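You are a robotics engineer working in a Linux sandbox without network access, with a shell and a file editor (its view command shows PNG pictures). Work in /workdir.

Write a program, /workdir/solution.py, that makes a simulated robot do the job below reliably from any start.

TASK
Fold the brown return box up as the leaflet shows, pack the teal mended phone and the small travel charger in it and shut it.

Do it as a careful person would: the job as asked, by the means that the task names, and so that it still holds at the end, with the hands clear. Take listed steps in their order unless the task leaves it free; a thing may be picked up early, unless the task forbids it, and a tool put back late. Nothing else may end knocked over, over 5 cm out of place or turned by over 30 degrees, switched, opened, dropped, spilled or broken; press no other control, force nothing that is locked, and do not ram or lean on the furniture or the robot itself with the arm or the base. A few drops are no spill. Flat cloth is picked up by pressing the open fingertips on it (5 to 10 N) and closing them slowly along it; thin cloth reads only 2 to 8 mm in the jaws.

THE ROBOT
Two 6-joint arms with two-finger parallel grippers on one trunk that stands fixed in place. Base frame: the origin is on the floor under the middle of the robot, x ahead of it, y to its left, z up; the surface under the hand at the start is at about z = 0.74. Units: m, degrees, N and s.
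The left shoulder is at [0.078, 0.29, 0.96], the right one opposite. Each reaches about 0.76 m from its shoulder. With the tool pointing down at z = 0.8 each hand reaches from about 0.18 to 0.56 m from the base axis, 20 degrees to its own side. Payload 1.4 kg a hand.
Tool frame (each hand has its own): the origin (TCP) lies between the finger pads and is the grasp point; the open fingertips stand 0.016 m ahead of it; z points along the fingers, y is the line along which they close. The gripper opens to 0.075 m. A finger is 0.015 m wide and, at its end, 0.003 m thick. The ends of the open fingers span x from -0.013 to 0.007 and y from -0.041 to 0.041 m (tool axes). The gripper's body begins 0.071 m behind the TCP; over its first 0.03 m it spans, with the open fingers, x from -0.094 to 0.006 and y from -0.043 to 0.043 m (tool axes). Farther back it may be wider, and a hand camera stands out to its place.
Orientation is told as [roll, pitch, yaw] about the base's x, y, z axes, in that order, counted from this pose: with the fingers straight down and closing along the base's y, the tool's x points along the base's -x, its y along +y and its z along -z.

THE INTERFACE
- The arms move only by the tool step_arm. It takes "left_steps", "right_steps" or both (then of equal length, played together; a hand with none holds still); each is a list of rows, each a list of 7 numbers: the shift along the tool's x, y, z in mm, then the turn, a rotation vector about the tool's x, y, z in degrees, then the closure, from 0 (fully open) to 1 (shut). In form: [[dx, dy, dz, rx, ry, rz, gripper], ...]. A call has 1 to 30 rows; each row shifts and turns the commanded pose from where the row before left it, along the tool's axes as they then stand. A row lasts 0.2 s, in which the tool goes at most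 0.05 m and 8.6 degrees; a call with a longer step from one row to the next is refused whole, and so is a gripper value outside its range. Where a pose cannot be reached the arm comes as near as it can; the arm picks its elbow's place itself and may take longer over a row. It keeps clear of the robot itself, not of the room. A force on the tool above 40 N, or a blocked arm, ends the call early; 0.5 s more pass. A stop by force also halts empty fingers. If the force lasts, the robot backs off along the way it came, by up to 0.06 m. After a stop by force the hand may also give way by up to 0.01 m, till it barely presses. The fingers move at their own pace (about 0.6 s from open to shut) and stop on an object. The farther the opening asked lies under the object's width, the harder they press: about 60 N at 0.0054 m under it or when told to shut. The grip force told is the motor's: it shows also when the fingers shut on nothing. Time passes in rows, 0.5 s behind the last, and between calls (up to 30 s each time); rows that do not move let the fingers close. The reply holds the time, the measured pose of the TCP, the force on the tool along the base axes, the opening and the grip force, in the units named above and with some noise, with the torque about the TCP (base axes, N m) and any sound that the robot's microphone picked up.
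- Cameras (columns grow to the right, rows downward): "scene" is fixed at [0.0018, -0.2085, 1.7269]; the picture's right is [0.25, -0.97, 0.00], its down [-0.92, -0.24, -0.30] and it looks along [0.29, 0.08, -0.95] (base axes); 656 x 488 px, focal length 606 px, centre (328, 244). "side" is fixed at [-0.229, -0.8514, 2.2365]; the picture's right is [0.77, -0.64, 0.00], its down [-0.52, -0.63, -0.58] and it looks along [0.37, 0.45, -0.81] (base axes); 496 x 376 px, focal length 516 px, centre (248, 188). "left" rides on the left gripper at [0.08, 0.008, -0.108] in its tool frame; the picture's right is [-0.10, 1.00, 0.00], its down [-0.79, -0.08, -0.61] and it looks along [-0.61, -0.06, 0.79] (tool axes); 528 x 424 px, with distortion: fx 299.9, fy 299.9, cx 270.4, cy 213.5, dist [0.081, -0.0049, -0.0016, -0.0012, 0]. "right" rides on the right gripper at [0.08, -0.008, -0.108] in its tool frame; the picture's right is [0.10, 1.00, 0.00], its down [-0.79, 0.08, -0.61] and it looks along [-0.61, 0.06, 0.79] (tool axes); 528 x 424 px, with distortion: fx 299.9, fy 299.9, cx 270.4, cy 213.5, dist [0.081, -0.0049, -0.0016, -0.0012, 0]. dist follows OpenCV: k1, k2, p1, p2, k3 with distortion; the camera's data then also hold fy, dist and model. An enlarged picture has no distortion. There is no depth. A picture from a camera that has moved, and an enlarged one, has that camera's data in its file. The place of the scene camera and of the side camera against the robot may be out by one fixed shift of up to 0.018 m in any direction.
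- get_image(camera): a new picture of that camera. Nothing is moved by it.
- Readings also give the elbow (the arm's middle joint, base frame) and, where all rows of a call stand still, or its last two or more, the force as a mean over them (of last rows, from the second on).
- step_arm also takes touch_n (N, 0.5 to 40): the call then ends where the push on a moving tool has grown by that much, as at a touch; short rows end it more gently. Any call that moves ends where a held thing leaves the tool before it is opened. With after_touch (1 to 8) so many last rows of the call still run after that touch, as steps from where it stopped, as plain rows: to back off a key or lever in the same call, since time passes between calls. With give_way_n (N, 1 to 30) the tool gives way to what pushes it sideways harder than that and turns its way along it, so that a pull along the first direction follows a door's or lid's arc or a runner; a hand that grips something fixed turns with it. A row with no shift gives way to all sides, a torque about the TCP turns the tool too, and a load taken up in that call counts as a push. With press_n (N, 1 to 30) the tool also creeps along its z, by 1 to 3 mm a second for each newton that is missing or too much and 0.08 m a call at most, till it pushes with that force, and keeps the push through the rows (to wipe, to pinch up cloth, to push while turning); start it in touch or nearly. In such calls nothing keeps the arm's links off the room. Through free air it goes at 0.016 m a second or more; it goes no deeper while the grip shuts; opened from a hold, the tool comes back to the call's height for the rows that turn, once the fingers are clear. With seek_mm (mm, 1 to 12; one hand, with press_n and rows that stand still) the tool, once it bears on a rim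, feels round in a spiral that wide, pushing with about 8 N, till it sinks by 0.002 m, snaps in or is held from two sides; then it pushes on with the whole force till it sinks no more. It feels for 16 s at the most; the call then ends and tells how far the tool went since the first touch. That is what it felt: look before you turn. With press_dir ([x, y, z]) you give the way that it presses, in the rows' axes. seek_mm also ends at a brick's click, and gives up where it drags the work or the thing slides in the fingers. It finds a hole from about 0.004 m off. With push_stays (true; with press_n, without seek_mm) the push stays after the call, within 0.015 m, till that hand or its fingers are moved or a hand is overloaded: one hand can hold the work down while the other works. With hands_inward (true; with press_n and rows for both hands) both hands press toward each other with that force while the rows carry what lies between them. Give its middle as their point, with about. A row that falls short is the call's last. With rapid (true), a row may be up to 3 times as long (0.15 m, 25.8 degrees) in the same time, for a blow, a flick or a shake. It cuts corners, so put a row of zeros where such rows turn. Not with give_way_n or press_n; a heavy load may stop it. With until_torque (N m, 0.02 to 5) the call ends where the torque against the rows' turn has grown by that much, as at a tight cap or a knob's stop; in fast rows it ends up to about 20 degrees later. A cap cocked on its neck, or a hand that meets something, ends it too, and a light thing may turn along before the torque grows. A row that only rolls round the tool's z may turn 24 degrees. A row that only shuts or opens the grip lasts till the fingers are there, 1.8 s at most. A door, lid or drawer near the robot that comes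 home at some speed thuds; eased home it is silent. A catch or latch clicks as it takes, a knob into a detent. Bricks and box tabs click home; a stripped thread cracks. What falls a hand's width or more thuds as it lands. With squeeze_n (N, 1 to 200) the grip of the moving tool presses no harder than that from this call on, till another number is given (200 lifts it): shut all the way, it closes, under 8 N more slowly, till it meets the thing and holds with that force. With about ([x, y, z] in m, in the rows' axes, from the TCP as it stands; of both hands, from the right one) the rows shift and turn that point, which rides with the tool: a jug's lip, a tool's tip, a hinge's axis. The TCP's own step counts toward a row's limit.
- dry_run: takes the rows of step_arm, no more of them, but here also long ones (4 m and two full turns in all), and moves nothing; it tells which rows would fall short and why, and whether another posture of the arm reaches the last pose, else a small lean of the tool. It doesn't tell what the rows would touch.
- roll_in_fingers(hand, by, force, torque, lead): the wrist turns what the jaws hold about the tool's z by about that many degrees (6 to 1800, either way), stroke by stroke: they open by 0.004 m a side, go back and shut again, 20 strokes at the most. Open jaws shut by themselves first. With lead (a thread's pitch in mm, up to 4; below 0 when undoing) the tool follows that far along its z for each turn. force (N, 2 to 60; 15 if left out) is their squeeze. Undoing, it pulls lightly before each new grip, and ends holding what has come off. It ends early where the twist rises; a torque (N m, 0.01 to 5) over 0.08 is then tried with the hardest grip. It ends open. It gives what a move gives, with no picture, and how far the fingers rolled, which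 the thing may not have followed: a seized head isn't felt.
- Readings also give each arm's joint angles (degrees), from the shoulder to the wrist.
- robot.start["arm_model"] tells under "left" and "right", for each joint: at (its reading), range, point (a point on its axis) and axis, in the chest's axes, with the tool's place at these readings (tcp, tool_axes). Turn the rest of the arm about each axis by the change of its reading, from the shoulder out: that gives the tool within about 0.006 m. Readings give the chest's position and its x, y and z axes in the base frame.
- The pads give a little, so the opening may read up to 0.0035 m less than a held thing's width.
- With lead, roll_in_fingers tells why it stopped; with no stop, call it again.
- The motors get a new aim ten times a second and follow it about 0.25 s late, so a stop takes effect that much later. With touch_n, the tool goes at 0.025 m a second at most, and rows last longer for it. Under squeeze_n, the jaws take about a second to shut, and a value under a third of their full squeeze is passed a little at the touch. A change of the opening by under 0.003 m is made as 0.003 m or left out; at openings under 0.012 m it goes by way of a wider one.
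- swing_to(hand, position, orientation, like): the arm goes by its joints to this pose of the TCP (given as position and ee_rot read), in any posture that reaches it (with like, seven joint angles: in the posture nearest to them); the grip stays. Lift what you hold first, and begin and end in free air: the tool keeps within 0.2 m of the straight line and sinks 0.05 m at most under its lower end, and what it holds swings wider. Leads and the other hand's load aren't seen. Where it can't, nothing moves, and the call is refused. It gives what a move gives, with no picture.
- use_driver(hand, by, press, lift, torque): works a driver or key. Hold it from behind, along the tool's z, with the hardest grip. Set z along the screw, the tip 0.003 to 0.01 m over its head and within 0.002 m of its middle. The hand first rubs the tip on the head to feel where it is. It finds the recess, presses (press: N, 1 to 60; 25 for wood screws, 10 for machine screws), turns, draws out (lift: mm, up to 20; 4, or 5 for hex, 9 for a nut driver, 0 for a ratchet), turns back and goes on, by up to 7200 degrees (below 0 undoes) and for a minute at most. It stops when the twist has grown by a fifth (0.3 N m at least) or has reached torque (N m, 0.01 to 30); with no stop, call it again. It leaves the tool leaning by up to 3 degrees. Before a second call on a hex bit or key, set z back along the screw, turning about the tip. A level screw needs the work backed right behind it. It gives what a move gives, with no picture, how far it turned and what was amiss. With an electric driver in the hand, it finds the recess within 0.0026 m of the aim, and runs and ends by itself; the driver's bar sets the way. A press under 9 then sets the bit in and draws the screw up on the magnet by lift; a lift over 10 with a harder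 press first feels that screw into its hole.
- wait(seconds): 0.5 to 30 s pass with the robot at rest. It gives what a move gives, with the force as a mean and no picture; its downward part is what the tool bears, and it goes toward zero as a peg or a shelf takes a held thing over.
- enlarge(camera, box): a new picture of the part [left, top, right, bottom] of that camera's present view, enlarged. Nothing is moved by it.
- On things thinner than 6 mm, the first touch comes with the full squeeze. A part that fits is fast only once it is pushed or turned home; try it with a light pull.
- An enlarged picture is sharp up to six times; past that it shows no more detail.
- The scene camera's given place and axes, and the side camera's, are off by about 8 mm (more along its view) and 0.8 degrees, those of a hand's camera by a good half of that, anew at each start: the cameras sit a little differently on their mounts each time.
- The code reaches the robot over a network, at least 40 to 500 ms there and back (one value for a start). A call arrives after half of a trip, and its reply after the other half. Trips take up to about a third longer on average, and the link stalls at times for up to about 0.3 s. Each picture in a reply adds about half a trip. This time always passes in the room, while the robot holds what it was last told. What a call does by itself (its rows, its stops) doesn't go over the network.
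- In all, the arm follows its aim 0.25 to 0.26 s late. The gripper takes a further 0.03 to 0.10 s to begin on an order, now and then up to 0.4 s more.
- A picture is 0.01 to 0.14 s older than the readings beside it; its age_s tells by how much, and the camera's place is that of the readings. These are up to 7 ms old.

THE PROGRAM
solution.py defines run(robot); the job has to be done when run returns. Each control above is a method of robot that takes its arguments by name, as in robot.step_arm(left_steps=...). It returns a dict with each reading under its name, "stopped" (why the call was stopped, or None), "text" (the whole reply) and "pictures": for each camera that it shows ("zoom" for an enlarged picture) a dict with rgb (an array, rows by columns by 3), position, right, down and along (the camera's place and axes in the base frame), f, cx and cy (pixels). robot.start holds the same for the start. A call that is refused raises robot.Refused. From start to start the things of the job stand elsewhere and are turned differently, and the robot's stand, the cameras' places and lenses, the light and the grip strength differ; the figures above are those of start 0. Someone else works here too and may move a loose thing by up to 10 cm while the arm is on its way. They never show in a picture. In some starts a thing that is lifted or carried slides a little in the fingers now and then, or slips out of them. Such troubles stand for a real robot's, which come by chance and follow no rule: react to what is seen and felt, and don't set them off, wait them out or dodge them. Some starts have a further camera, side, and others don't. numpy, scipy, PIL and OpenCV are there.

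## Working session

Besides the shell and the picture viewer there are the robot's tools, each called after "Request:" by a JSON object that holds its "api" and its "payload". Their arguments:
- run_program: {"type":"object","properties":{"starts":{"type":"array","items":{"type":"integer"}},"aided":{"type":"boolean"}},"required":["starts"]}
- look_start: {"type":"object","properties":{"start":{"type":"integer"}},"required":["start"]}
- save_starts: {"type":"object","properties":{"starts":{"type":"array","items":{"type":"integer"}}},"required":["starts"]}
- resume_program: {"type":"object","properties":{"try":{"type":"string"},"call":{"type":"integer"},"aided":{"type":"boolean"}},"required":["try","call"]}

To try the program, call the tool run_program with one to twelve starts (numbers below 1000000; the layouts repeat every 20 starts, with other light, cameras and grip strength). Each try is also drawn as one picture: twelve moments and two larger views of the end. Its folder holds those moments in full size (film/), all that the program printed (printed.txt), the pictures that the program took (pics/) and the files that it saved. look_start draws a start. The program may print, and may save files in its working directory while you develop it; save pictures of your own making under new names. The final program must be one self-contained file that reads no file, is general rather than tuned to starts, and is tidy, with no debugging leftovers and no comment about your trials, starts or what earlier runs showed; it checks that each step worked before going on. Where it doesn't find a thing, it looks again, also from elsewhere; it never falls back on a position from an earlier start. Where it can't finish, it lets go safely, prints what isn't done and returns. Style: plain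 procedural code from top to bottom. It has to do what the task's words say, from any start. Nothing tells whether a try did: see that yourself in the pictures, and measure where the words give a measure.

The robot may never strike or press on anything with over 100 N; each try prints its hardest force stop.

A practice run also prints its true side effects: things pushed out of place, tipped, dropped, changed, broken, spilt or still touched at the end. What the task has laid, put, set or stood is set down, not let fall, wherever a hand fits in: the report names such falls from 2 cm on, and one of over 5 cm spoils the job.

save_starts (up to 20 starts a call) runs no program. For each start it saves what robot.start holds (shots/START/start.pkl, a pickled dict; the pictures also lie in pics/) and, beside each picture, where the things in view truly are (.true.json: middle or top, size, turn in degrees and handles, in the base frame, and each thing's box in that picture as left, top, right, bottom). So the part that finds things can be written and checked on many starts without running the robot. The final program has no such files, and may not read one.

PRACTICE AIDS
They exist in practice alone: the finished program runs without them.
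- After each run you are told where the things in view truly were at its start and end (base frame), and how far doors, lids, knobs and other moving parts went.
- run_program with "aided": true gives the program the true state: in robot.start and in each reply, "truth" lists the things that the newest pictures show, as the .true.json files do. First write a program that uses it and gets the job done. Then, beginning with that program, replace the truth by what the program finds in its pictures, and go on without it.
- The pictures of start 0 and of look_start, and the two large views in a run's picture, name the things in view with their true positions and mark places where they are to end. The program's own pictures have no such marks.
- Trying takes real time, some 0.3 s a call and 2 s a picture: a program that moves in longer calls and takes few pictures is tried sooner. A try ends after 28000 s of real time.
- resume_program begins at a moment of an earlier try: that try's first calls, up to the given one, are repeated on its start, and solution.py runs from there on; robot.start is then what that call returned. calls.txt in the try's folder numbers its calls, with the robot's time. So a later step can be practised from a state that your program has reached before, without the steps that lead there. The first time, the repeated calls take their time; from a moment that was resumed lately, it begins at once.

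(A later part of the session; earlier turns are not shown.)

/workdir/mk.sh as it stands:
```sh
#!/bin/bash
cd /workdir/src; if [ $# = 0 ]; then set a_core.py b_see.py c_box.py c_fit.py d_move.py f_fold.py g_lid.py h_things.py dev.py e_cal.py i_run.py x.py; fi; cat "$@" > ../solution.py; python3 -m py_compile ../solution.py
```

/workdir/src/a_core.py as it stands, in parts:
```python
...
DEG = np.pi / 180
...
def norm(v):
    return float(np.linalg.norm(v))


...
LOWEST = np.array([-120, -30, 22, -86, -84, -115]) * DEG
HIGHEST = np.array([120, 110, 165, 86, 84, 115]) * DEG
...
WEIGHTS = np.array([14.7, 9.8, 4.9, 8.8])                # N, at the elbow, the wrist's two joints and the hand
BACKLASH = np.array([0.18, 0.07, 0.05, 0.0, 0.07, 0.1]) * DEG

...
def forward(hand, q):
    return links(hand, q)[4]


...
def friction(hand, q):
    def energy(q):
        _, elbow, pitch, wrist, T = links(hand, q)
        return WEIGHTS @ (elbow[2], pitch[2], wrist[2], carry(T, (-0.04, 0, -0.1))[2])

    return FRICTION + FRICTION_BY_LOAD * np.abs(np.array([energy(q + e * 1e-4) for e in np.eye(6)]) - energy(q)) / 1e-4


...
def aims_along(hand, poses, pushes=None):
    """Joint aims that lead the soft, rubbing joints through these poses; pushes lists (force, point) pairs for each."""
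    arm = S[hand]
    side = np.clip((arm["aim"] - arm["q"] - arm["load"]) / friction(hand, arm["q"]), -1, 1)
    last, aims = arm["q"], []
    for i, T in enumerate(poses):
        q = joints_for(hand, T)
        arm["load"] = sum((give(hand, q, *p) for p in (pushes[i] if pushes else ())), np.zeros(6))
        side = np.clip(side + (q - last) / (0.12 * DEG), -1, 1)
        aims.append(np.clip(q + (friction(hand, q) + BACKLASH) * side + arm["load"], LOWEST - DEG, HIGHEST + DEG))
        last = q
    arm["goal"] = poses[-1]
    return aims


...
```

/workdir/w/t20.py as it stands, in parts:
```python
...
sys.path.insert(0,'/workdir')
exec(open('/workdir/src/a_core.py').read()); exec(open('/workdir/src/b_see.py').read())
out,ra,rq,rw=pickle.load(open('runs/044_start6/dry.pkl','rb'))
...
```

```bash
cd /workdir && python3 - <<'E'
p='src/a_core.py'; s=open(p).read()
s=s.replace('''        aims.append(np.clip(q + (friction(hand, q) + BACKLASH) * side + arm["load"], LOWEST - DEG, HIGHEST + DEG))
''','''        lead = (friction(hand, q) + BACKLASH) * side
        while norm((forward(hand, q + lead + arm["load"]) - forward(hand, q))[:3, 3]) > FARTHEST_AIM:
            arm["load"] = 0.97 * arm["load"]
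        aims.append(np.clip(q + lead + arm["load"], LOWEST - DEG, HIGHEST + DEG))
''')
s=s.replace('''BACKLASH = np.array(''','''FARTHEST_AIM = 0.135                                     # an arm that stays farther from its aim counts as blocked
BACKLASH = np.array(''')
open(p,'w').write(s)
E
./mk.sh; cat w/lib.py; cat runs/093_start0/ck.txt | tr '\n' ';'; sed -n 255,290p runs/093_start0/calls.txt | tr '\n' ';'
```

```text
import pickle,sys,numpy as np
for f in ("a_core","b_see","c_box","c_fit","d_move","f_fold","g_lid","h_things"): exec(open(f'/workdir/src/{f}.py').read())
np.set_printoptions(suppress=True, precision=1, linewidth=200)
def load(p):
    st,n=pickle.load(open(p,'rb')); S.clear(); S.update(st)
def seg(a,b,n=4): return np.array(a)+np.linspace(0,1,n)[:,None]*(np.array(b)-a)
NAMES=np.repeat(['fing','bar','body','cam','motor','link','fore'],4)
def balls(hand,q):
    sh,el,pi,wr,T=links(hand,q); T=T@TIP; A=rz(q[0])@ry(q[1]+q[2]+q[3])
    loc=np.vstack([seg([0,0,0.],[-.044,0,-.08]),seg([-.044,-.053,-.111],[-.044,.053,-.111]),seg([-.044,0,-.11],[-.044,0,-.18]),seg([0.,0,-.125],[.064,0,-.125])])
    return np.vstack([carry(T,loc),seg(wr,wr-A[:,0]*.082),seg(wr,pi),seg(pi,el)]),np.r_[np.linspace(.033,.059,4),np.repeat([.028,.03,.022,.029,.046,.04],4)]
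def gap(ql,qr):
    a,r=balls('left',ql); b,s=balls('right',qr)
    d=np.linalg.norm(a[:,None]-b[None],axis=2)-r[:,None]-s[None]
    i,j=np.unravel_index(d.argmin(),d.shape)
    return round(d.min()*1000),f"{NAMES[i]}-{NAMES[j]}"
def cmd(hand,T,f=(0,0,0)):
    q=joints_for(hand,T); return q+give(hand,q,np.array(f,float))
cal 37;54 54;77 77;113 113;first 113;130 130;172 172;second 172;189 189;290 290;317 317;255 444.7 s step_arm;256 445.7 s step_arm;257 447.1 s step_arm;258 448.6 s step_arm;259 449.9 s step_arm;260 451.5 s step_arm;261 452.9 s step_arm;262 454.4 s step_arm;263 455.8 s step_arm;264 457.2 s step_arm;265 458.2 s step_arm;266 459.4 s step_arm;267 460.7 s step_arm;268 461.7 s step_arm;269 463.1 s step_arm;270 464.1 s step_arm;271 465.1 s step_arm;272 468.5 s step_arm;273 470.1 s step_arm;274 470.4 s dry_run;275 471.4 s step_arm;276 475.7 s step_arm;277 477.6 s step_arm;278 479.0 s step_arm;279 480.6 s step_arm;280 482.4 s step_arm;281 485.2 s step_arm;282 486.8 s step_arm;283 491.0 s step_arm;284 492.6 s step_arm;285 494.0 s step_arm;286 495.8 s step_arm;287 498.0 s step_arm;288 499.2 s step_arm;289 502.8 s step_arm;290 503.1 s enlarge;
```

```bash
cd /workdir && cat mk.sh && wc -l src/*.py && cat src/a_core.py
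```

```text
#!/bin/bash
cd /workdir/src; if [ $# = 0 ]; then set a_core.py b_see.py c_box.py c_fit.py d_move.py f_fold.py g_lid.py h_things.py dev.py e_cal.py i_run.py x.py; fi; cat "$@" > ../solution.py; python3 -m py_compile ../solution.py
  387 src/a_core.py
  366 src/b_see.py
   39 src/c_box.py
  156 src/c_fit.py
  195 src/d_move.py
  144 src/dev.py
   68 src/e_cal.py
  384 src/f_fold.py
  127 src/g_lid.py
  124 src/h_things.py
   89 src/i_run.py
   24 src/x.py
 2103 total
import itertools
import re

import cv2
import numpy as np
from scipy.optimize import least_squares
from scipy.spatial.transform import Rotation

HANDS = ("left", "right")
DEG = np.pi / 180
UP = np.array([0.0, 0.0, 1.0])
BOARD_Z = 0.746          # the top of the work board; the calibration ties both arms to this plane
CARD = 0.0028            # thickness of the card

S = {}                   # all that the program has learnt so far


class GiveUp(Exception):
    """One try at a step has failed."""


class Unfinished(Exception):
    """The job cannot be finished."""


# ---------------------------------------------------------------- poses

def rx(a):
    c, s = np.cos(a), np.sin(a)
    return np.array([[1, 0, 0], [0, c, -s], [0, s, c]])


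def ry(a):
    c, s = np.cos(a), np.sin(a)
    return np.array([[c, 0, s], [0, 1, 0], [-s, 0, c]])


def rz(a):
    c, s = np.cos(a), np.sin(a)
    return np.array([[c, -s, 0], [s, c, 0], [0, 0, 1]])


def rot(v):
    return cv2.Rodrigues(np.asarray(v, float))[0]


def rotvec(R):
    return Rotation.from_matrix(R).as_rotvec()


def frame(R=np.eye(3), p=(0, 0, 0)):
    T = np.eye(4)
    T[:3, :3] = R
    T[:3, 3] = p
    return T


def inv(T):
    return frame(T[:3, :3].T, -T[:3, :3].T @ T[:3, 3])


def nudge(x):
    return frame(rot(x[3:]), x[:3])


def carry(T, X):
    return np.asarray(X) @ T[:3, :3].T + T[:3, 3]


def shifted(T, d):
    return frame(T[:3, :3], T[:3, 3] + d)


def unit(v):
    return np.asarray(v, float) / np.linalg.norm(v)


def norm(v):
    return float(np.linalg.norm(v))


def wrap(a):
    return (a + np.pi) % (2 * np.pi) - np.pi


def yaw_of(T):
    return np.arctan2(T[1, 0], T[0, 0])


def between(A, B, t):
    return frame(A[:3, :3] @ rot(t * rotvec(A[:3, :3].T @ B[:3, :3])), A[:3, 3] + t * (B[:3, 3] - A[:3, 3]))


def tool(fingers, camera_side):
    """Tool axes with the fingers along one direction and the hand camera toward another."""
    z = unit(fingers)
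    x = unit(np.asarray(camera_side, float) - z * (z @ camera_side))
    return np.stack([x, np.cross(z, x), z], 1)


def toward(heading):
    return np.array([np.cos(heading * DEG), np.sin(heading * DEG), 0.0])


def leaning(heading, tilt, camera_heading):
    """Tool axes of a hand whose top leans toward one heading and whose camera stands toward another (degrees)."""
    return rot(np.cross(UP, toward(heading)) * tilt * DEG) @ tool(-UP, toward(camera_heading))


# ---------------------------------------------------------------- the arms

ARM_FOOT = {"left": np.array([0.06, 0.3, 0.96]), "right": np.array([0.06, -0.3, 0.96])}
SHOULDER, UPPER_ARM, FOREARM, FOREARM_BEND, WRIST = 0.02, 0.264, 0.2522, 13.76 * DEG, 0.074
TCP = np.array([0.044, 0, 0.1663])                       # from the wrist's middle, tool axes
TIP = frame(p=(0, 0, 0.016))                             # the fingertips, from the TCP
POINT_DOWN = np.diag([-1.0, 1.0, -1.0])
LOWEST = np.array([-120, -30, 22, -86, -84, -115]) * DEG
HIGHEST = np.array([120, 110, 165, 86, 84, 115]) * DEG
STIFFNESS = np.array([80, 80, 80, 10, 10, 10.0])         # N m / rad
FRICTION = np.array([0.31, 0.3, 0.5, 0.51, 0.58, 0.6]) * DEG             # how far a joint trails its aim,
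FRICTION_BY_LOAD = np.array([0, 0.083, 0.043, 0.32, 0.75, 0]) * DEG      # and how much farther for each N m of weight
WEIGHTS = np.array([14.7, 9.8, 4.9, 8.8])                # N, at the elbow, the wrist's two joints and the hand
FARTHEST_AIM = 0.135                                     # an arm that stays farther from its aim counts as blocked
BACKLASH = np.array([0.18, 0.07, 0.05, 0.0, 0.07, 0.1]) * DEG


def links(hand, q):
    """Shoulder, elbow, the wrist's two joints and the TCP's pose at the joint angles q."""
    A = rz(q[0])
    shoulder = ARM_FOOT[hand] + A[:, 0] * SHOULDER
    elbow = shoulder + A @ ry(q[1])[:, 2] * UPPER_ARM
    pitch = elbow + A @ ry(q[1] + q[2] - FOREARM_BEND)[:, 2] * FOREARM
    B = A @ ry(q[1] + q[2] + q[3])
    wrist = pitch + B[:, 2] * WRIST
    R = B @ rx(q[4]) @ rz(q[5])
    return shoulder, elbow, pitch, wrist, frame(R, wrist + R @ TCP)


def forward(hand, q):
    return links(hand, q)[4]


def inverse(hand, T):
    W = T[:3, 3] - T[:3, :3] @ TCP - ARM_FOOT[hand]
    turn = np.arctan2(W[1], W[0])
    W, R = rz(-turn) @ W, rz(-turn) @ T[:3, :3]
    pitch = np.arctan2(R[0, 2], R[2, 2]) % (2 * np.pi)
    M = ry(-pitch) @ R
    x, z = W[0] - SHOULDER - WRIST * np.sin(pitch), W[2] - WRIST * np.cos(pitch)
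    bend = np.arccos(np.clip((x * x + z * z - UPPER_ARM ** 2 - FOREARM ** 2) / (2 * UPPER_ARM * FOREARM), -1, 1))
    lift = np.arctan2(x, z) - np.arctan2(FOREARM * np.sin(bend), UPPER_ARM + FOREARM * np.cos(bend))
    bend += FOREARM_BEND
    return np.array([turn, lift, bend, pitch - lift - bend, np.arctan2(-M[1, 2], M[2, 2]), np.arctan2(-M[0, 1], M[0, 0])])


def foot_error(hand, fix):
    foot = frame(p=ARM_FOOT[hand])
    return foot @ nudge(fix[6:12]) @ inv(foot)


def true_tip(hand, q, side=0.0, fix=None):
    """Where the fingertips truly are at these motor angles; side tells where each joint sits in its play."""
    fix = S[hand]["fix"] if fix is None else fix
    return foot_error(hand, fix) @ forward(hand, q + fix[:6] - BACKLASH * side) @ TIP


def joints_for(hand, T):
    fix = S[hand]["fix"]
    return inverse(hand, inv(foot_error(hand, fix)) @ T @ inv(TIP)) - fix[:6]


def slack(hand, T):
    """How far, in degrees, the nearest joint stays from its end at this pose."""
    q = joints_for(hand, T)
    return min((q - LOWEST).min(), (HIGHEST - q).min()) / DEG


def play_side(hand):
    return np.tanh((S[hand]["aim"] - S[hand]["q"]) / (0.2 * DEG))


def tip(hand):
    return true_tip(hand, S[hand]["q"], play_side(hand))


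def give(hand, q, force, point=None):
    """How far the soft joints give when the hand pushes with this force at this point (the fingertips if None)."""
    T = true_tip(hand, q)
    own = np.zeros(3) if point is None else carry(inv(T), point)
    return np.array([carry(true_tip(hand, q + e * 1e-5), own) - carry(T, own) for e in np.eye(6)]) @ force / 1e-5 / STIFFNESS


def friction(hand, q):
    def energy(q):
        _, elbow, pitch, wrist, T = links(hand, q)
        return WEIGHTS @ (elbow[2], pitch[2], wrist[2], carry(T, (-0.04, 0, -0.1))[2])

    return FRICTION + FRICTION_BY_LOAD * np.abs(np.array([energy(q + e * 1e-4) for e in np.eye(6)]) - energy(q)) / 1e-4


def read_pose(reply, hand):
    R = Rotation.from_euler("xyz", reply[hand + "_ee_rot"], degrees=True).as_matrix() @ POINT_DOWN
    return frame(R, reply[hand + "_position"])


def note(reply):
    S["reply"] = reply
    S["clicks"] = S.get("clicks", 0) + "".join(re.findall(r"heard:.*", reply["text"])).count("click")
    for hand in HANDS:
        S[hand]["q"] = inverse(hand, read_pose(reply, hand))
        S[hand]["width"] = reply[hand + "_width"]


def swing(hand, T):
    """A free move to an absolute pose, after which the arm's aim is known exactly."""
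    q = joints_for(hand, T)
    pose = forward(hand, q)
    angles = Rotation.from_matrix(pose[:3, :3] @ POINT_DOWN).as_euler("xyz", degrees=True)
    note(S["robot"].swing_to(hand=hand, position=pose[:3, 3].tolist(), orientation=angles.tolist()))
    S[hand].update(aim=q, goal=T, astray=False, load=np.zeros(6))


def rows_between(hand, a, b, parts, grip):
    poses = [forward(hand, q) for q in np.linspace(a, b, parts + 1)]
    steps = [inv(A) @ B for A, B in zip(poses, poses[1:])]
    return [[*(D[:3, 3] * 1000).tolist(), *(rotvec(D[:3, :3]) / DEG).tolist(), float(grip)] for D in steps]


def short_rows(text):
    """The numbers of the rows that a reply names as out of reach."""
    return [int(n) for rows in re.findall(r"(?:fall short|as far as the arm can): row ([\d, ]+)", text) for n in rows.split(",")]


def send(aims, grips=None, **options):
    """Play lists of joint aims, one row each, or more where a row would be too long."""
    count = max(len(a) for a in aims.values())
    done = 0
    while done < count:
        rows, owner = {hand: [] for hand in aims}, []
        for i in range(done, count):
            ends = {hand: a[min(i, len(a) - 1)] for hand, a in aims.items()}
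            steps = [inv(forward(hand, S[hand]["aim"])) @ forward(hand, q) for hand, q in ends.items()]
            parts = int(max(max(norm(D[:3, 3]) / 0.045, norm(rotvec(D[:3, :3])) / (7.8 * DEG)) for D in steps)) + 1
            if owner and len(owner) + parts > 30:
                break
            for hand, q in ends.items():
                if grips and hand in grips:
                    S[hand]["grip"] = grips[hand][min(i, len(grips[hand]) - 1)]
                rows[hand] += rows_between(hand, S[hand]["aim"], q, parts, S[hand]["grip"])
                S[hand]["aim"] = q
            owner += [i] * parts
        reply = S["robot"].step_arm(**{hand + "_steps": r for hand, r in rows.items()}, **options)
        note(reply)
        done = owner[-1] + 1
        if reply["stopped"]:
            if not S.get("quiet"): print("STOP", reply["stopped"][:70], reply["left_wrist_force"], reply["right_wrist_force"])
            others = {hand: [S[hand]["aim"]] * 3 for hand in HANDS if hand not in aims and S[hand]["load"].any()}
            for hand in HANDS:
                S[hand].update(aim=S[hand]["q"], astray=True)
            if "left the tool" not in reply["stopped"]:
                for hand in HANDS:
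                    S[hand]["load"] = np.zeros(6)
                raise GiveUp(reply["stopped"])
            if others:
                send(others)
            done = owner[min(int(re.search(r"row (\d+)", reply["stopped"])[1]), len(owner)) - 1]
        elif short_rows(reply["text"]):
            print("SHORT", [l[:5] + l[58:] for l in reply["text"].splitlines() if "reach" in l])
            for hand in aims:
                S[hand].update(aim=S[hand]["q"] + S[hand]["load"], astray=True)
            if max(map(float, re.findall(r"short by ([\d.]+) m", reply["text"])), default=1) > 0.012:
                raise GiveUp("a hand could not get to its place")


def aims_along(hand, poses, pushes=None):
    """Joint aims that lead the soft, rubbing joints through these poses; pushes lists (force, point) pairs for each."""
    arm = S[hand]
    side = np.clip((arm["aim"] - arm["q"] - arm["load"]) / friction(hand, arm["q"]), -1, 1)
    last, aims = arm["q"], []
    for i, T in enumerate(poses):
        q = joints_for(hand, T)
        arm["load"] = sum((give(hand, q, *p) for p in (pushes[i] if pushes else ())), np.zeros(6))
        side = np.clip(side + (q - last) / (0.12 * DEG), -1, 1)
        lead = (friction(hand, q) + BACKLASH) * side
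        while norm((forward(hand, q + lead + arm["load"]) - forward(hand, q))[:3, 3]) > FARTHEST_AIM:
            arm["load"] = 0.97 * arm["load"]
        aims.append(np.clip(q + lead + arm["load"], LOWEST - DEG, HIGHEST + DEG))
        last = q
    arm["goal"] = poses[-1]
    return aims


def line(A, B, pace=0.02):
    turn = norm(rotvec(A[:3, :3].T @ B[:3, :3]))
    n = int(max(norm(B[:3, 3] - A[:3, 3]) / pace, turn / (7 * DEG))) + 1
    return [between(A, B, (i + 1) / n) for i in range(n)]


def route(hand, stations, pace=0.02):
    poses, last = [], tip(hand)
    for T in stations:
        poses += line(last, T, pace)
        last = T
    return poses


def follow(hand, poses, pushes=None, grip=None, rest=0, **options):
    aims = aims_along(hand, poses, pushes)
    send({hand: aims + aims[-1:] * rest}, None if grip is None else {hand: np.atleast_1d(grip)}, **options)


def track(hand, poses, pushes, piece=3, most=7.0, grips=None, behind=1.0):
    """Follow a path against a load: after every few rows, what the joints lag behind is added to their aims.
    Where the fingertips are farther behind than is allowed, the path waits for them."""
    arm = S[hand]
    aims, extra = aims_along(hand, poses, pushes), np.zeros(6)
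    limit = np.abs([give(hand, arm["q"], most * e) for e in np.eye(3)]).max(0) + 0.5 * DEG
    for i in range(0, len(poses), piece):
        part = aims[i:i + piece]
        T = poses[i + len(part) - 1]
        for gain in (0.7, 1, 1, 1, 1):
            send({hand: [a + extra for a in part]}, None if grips is None else {hand: grips[i:i + piece][-len(part):]})
            extra = np.clip(extra + gain * (joints_for(hand, T) + BACKLASH * play_side(hand) - arm["q"]), -limit, limit)
            if S.get("trace"): trace(hand, T)
            if norm(tip(hand)[:3, 3] - T[:3, 3]) < behind:
                break
            part = part[-1:]
    arm["load"] = arm["load"] + extra


def ease_off(hand, poses):
    """Follow these poses while the push that the hand has built up fades away."""
    load = S[hand]["load"]
    aims = aims_along(hand, poses)
    send({hand: [a + load * share for a, share in zip(aims, np.linspace(1, 0, len(aims) + 1)[1:])]})


def settle(hand, T=None, within=0.0012, tries=3):
    """Correct the aim until the fingertips rest at T."""
    arm = S[hand]
    T = arm["goal"] = arm["goal"] if T is None else T
    for _ in range(tries):
        if norm(tip(hand)[:3, 3] - T[:3, 3]) < within:
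            return True
        if norm(tip(hand)[:3, 3] - T[:3, 3]) > 0.014:
            raise GiveUp(f"something is in the way of the {hand} hand")
        error = joints_for(hand, T) + BACKLASH * play_side(hand) - arm["q"]
        lead = (arm["aim"] - arm["q"] - arm["load"]) * np.sign(error)
        lead = np.sign(error) * np.maximum(lead, 0.75 * friction(hand, arm["q"]))
        off = np.abs(error) > np.array([0.06, 0.07, 0.08, 0.15, 0.15, 0.5]) * DEG
        rest = 0.5 * (arm["aim"] - arm["q"] - arm["load"])
        send({hand: [arm["q"] + arm["load"] + np.where(off, lead + error, rest)]})
    return norm(tip(hand)[:3, 3] - T[:3, 3]) < within


def go(hand, *stations, pace=0.03, grip=None, within=None):
    follow(hand, route(hand, stations, pace), grip=grip, rest=3 if within else 0)
    if within:
        settle(hand, within=within)


def push(hand, force, rows=3):
    """Push with the fingertips from where they are."""
    arm = S[hand]
    load = give(hand, arm["q"], force)
    aim = arm["q"] + load + friction(hand, arm["q"]) * np.clip(load / (0.5 * DEG), -1, 1)
    arm["load"] = load
    send({hand: list(np.linspace(arm["aim"], aim, rows + 1)[1:])})


def closure(width):
    return float(np.clip(1 - width / 0.075, 0, 1))


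def set_grip(hand, closure, rows=3, **options):
    send({hand: [S[hand]["aim"]] * rows}, {hand: [closure]}, **options)


def begin(robot):
    S.clear()
    S["robot"] = robot
    for hand in HANDS:
        S[hand] = dict(fix=FIX_GUESS.copy(), grip=0.0, load=np.zeros(6), astray=True, views=[], apexes=[])
    note(robot.start)
    for hand in HANDS:
        S[hand]["aim"] = S[hand]["q"]
        S[hand]["mount"] = inv(read_pose(robot.start, hand) @ TIP) @ camera_frame(robot.start["pictures"][hand])
```

```bash
cd /workdir && cat src/d_move.py
```

```text
# ---------------------------------------------------------------- ways of touching

def finger_corners(depth):
    """Corners of the shut fingers, from their end back to this depth (m)."""
    return np.vstack([corners((-6 - 0.9 * d, 6), (-2.3 - 0.18 * d, 2.3 + 0.18 * d), (-d,)) for d in (0, depth * 1000)])


def touching(R, point, way, depth=0.0):
    """The pose in which the shut fingers, coming along this way, just reach the plane through the point."""
    return frame(R, point - way * ((finger_corners(depth) @ R.T @ way).max() - 0.0007))


def drawn_back(T, distance):
    return T @ frame(p=(0, 0, -distance))


def least_slack(hand, poses):
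    return min(slack(hand, T) for T in poses)


def is_clear(hand, poses):
    """Whether the arm can take these poses without meeting the robot's body or the other arm."""
    keys = [poses[i] for i in np.unique(np.linspace(0, len(poses) - 1, 14).astype(int))]
    way = list(np.linspace(S[hand]["aim"], joints_for(hand, above(keys[0], 0.16)), 7)) + [joints_for(hand, T) for T in keys]
    rows = [rows_between(hand, a, b, 1, S[hand]["grip"])[0] for a, b in zip(way, way[1:])]
    text = S["robot"].dry_run(**{hand + "_steps": rows})["text"]
    if max(short_rows(text), default=0) > 6: print("   ", re.findall(r"fall short.*", text)[0][:230])
    return max(short_rows(text), default=0) <= 6


def best_of(hand, plans, enough=6):
    """The first of these lists of poses that keeps the joints well off their ends, else the one that comes nearest."""
    rated = sorted(((min(least_slack(hand, poses), enough), poses) for poses in plans), key=lambda pair: -pair[0])
    for margin, poses in rated:
        if margin > -1 and is_clear(hand, poses):
            return poses
    raise GiveUp(f"the {hand} hand cannot reach its work")


def travel(hand, *stations, grip=None):
    """Go through free air; the wrist turns joint by joint, so that it stays within its range."""
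    poses, last = [], tip(hand)
    for T in stations:
        a, b = joints_for(hand, last), joints_for(hand, T)
        n = int(max(np.abs(b - a).max() / (7 * DEG), norm(T[:3, 3] - last[:3, 3]) / 0.035)) + 1
        for t in np.arange(1, n + 1) / n:
            P = true_tip(hand, a + t * (b - a))
            poses.append(shifted(P, UP * max(0, last[2, 3] + t * (T[2, 3] - last[2, 3]) - P[2, 3])))
        last = T
    follow(hand, poses, grip=grip)


def above(T, height):
    return shifted(T, UP * max(0, BOARD_Z + height - T[2, 3]))


def come_to(hand, T, grip, height=0.09, within=0.0015):
    """Rise, cross over and come down on T."""
    go(hand, above(tip(hand), height))
    travel(hand, above(T, height), grip=grip)
    go(hand, T, pace=0.02, within=within)


def withdraw(hand, grip=None):
    go(hand, above(tip(hand), 0.16))
    travel(hand, park(hand), grip=grip)
    if S[hand]["astray"]:
        swing(hand, park(hand))


def pin(hand, point, leans, force=18):
    """Hold the card down at this point with the shut fingers."""
    poses = best_of(hand, ([shifted(touching(R, point, -UP), UP * z) for z in (0.008, 0, 0.07)] for R in leans))
    come_to(hand, poses[0], 1.0, 0.07, 0.002)
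    forces = np.r_[0, 0, 0, np.linspace(2, force, 6)]
    way = [between(poses[0], poses[1], min(1, (i + 1) / 3)) for i in range(len(forces))]
    follow(hand, way, [[(-UP * f, None)] for f in forces], rest=2)


def unpin(hand):
    T = tip(hand)
    ease_off(hand, [shifted(T, UP * z) for z in (0.001, 0.001, 0.002, 0.003)])
    go(hand, shifted(T, UP * 0.02), pace=0.01)


def turn_by_force(hand, poses, pushes, force, most):
    """Turn a panel with a push that grows till the crease yields; the path waits for the fingertip. Returns the push needed."""
    points = np.array([point for (_, point), in pushes])
    own, reached = carry(inv(poses[0]), points[0]), -1
    while force <= most:
        i = np.linalg.norm(points - carry(tip(hand), own), axis=1).argmin()
        if S.get("trace"): print(i, round(force, 1), end=" "); trace(hand, poses[i])
        if i == len(poses) - 1:
            return force
        force, reached = force + 0.7 * (i <= reached), max(i, reached)
        ahead = np.minimum([i + 1, i + 2], len(poses) - 1)
        follow(hand, [poses[k] for k in ahead], [[(unit(way) * force, point) for way, point in pushes[k]] for k in ahead])
    raise GiveUp("a crease does not yield")


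def arc(H, R, angles, radii, along=0.0, depth=0.0):
    """Poses of the shut fingers against a panel's outer face as it turns about the crease H, and the face's normals."""
    poses, normals = [], []
    for angle, radius in zip(angles, np.broadcast_to(radii, len(angles))):
        P = H @ frame(ry(-angle * DEG))
        poses.append(touching(R, carry(P, (radius, along, -CARD / 2)), P[:3, 2], depth))
        normals.append(P[:3, 2])
    return poses, normals


def leans_of(hand, way, tilts):
    """Tool axes that lean toward this heading with the fingers closing that way, or turned a little from it."""
    return [leaning(way + off, tilt, way + off + (90 if hand == "left" else -90))
            for tilt in tilts for off in (0, -15, 15, -28)]


def clear_hands():
    """Take the load off both hands, let go of the box and park them."""
    for hand in HANDS:
        if S[hand]["astray"] or norm(tip(hand)[:3, 3] - park(hand)[:3, 3]) > 0.03:
            for step in (lambda: ease_off(hand, [tip(hand)] * 2),
                         lambda: set_grip(hand, closure(S[hand]["width"] + 0.014 * (S[hand]["width"] > 0.001)), squeeze_n=200),
                         lambda: go(hand, drawn_back(tip(hand), 0.04), pace=0.01),
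                         lambda: go(hand, above(tip(hand), 0.12), pace=0.015),
                         lambda: withdraw(hand)):
                try:
                    step()
                except GiveUp:
                    continue


def expect(angles, *groups):
    """Note the angles that a step should leave behind, and which creases have to be searched for afterwards."""
    S["angles"].update(angles)
    S["touched"] += groups or [(name,) for name in angles]


def look_at_box(states, margin):
    X = np.vstack([slab_corners(panel_moves(state)).reshape(-1, 3) for state in states])
    return read_card(look_closely(np.vstack([X + d for d in corners((-margin, margin), (-margin, margin), (0,))])))


def look_from_above(state, hand):
    middle = slab_corners(panel_moves(state)).mean((0, 1))
    way = heading(middle - ARM_FOOT[hand])
    views = [viewpoint(hand, middle, leaning(way + 180, tilt, way + 180), 0.34) for tilt in (0, 10, 20, 30, 40)]
    T = max(views, key=lambda T: min(slack(hand, T), 8))
    travel(hand, T, grip=0.0)
    follow(hand, [T] * 2)
    picture = read_card(look(hand))
    withdraw(hand)
    return picture


def observe(before):
    """Find the box as the last step should have left it, or as it was before; look farther and from elsewhere if need be."""
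    guesses, helpers = [box_state(), before], []
    for margin, hand in ((25, None), (150, None), (25, "left"), (150, None), (25, "right")):
        picture = look_at_box(guesses, margin)
        if hand and (helpers or outline_match(picture, guesses[0])[0] < 0.9 or outline_match(picture, guesses[0])[1] < 0.7):
            helpers = [look_from_above(guesses[0], hand)]
        turns = range(-24, 25, 3) if margin < 100 else range(-180, 180, 5)
        pictures = [picture] + helpers * (margin < 100)
        states = [fit_state(pictures, shift_roughly(picture, guess, turns), S["touched"]) for guess in guesses]
        state = max(states, key=lambda state: agreement(pictures, state) + 40 * (state is states[0]))
        match, seen = outline_match(picture, state)
        report(pictures, state, match, seen)
        if margin < 100 and match > 0.9 and (seen > 0.7 or helpers):
            S["box"] = lying(state["x"] / 1000, state["y"] / 1000, state["yaw"] * DEG)
            S["angles"], S["touched"] = {name: state[name] for name in CREASES}, []
            return
        guesses = [{**guess, "x": state["x"], "y": state["y"], "yaw": state["yaw"]} for guess in [state] + guesses[:1]]
        if margin > 100:
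            S["touched"] += [(name,) for name in CREASES if name not in S["caught"] and (name,) not in S["touched"]]
    raise Unfinished("the box is not to be made out")


def until(what, done, step, tries=3):
    """Do a step and look at the outcome, again where it has not worked."""
    for _ in range(tries):
        if done():
            return
        S["before"] = box_state()
        try:
            step()
        except GiveUp as trouble:
            print(f"Could not {what} this time: {trouble}")
            clear_hands()
        S["what"] = what
        observe(S["before"])
        ckpt(str(S["robot"].n))
    if not done():
        raise Unfinished(f"could not {what}")
```

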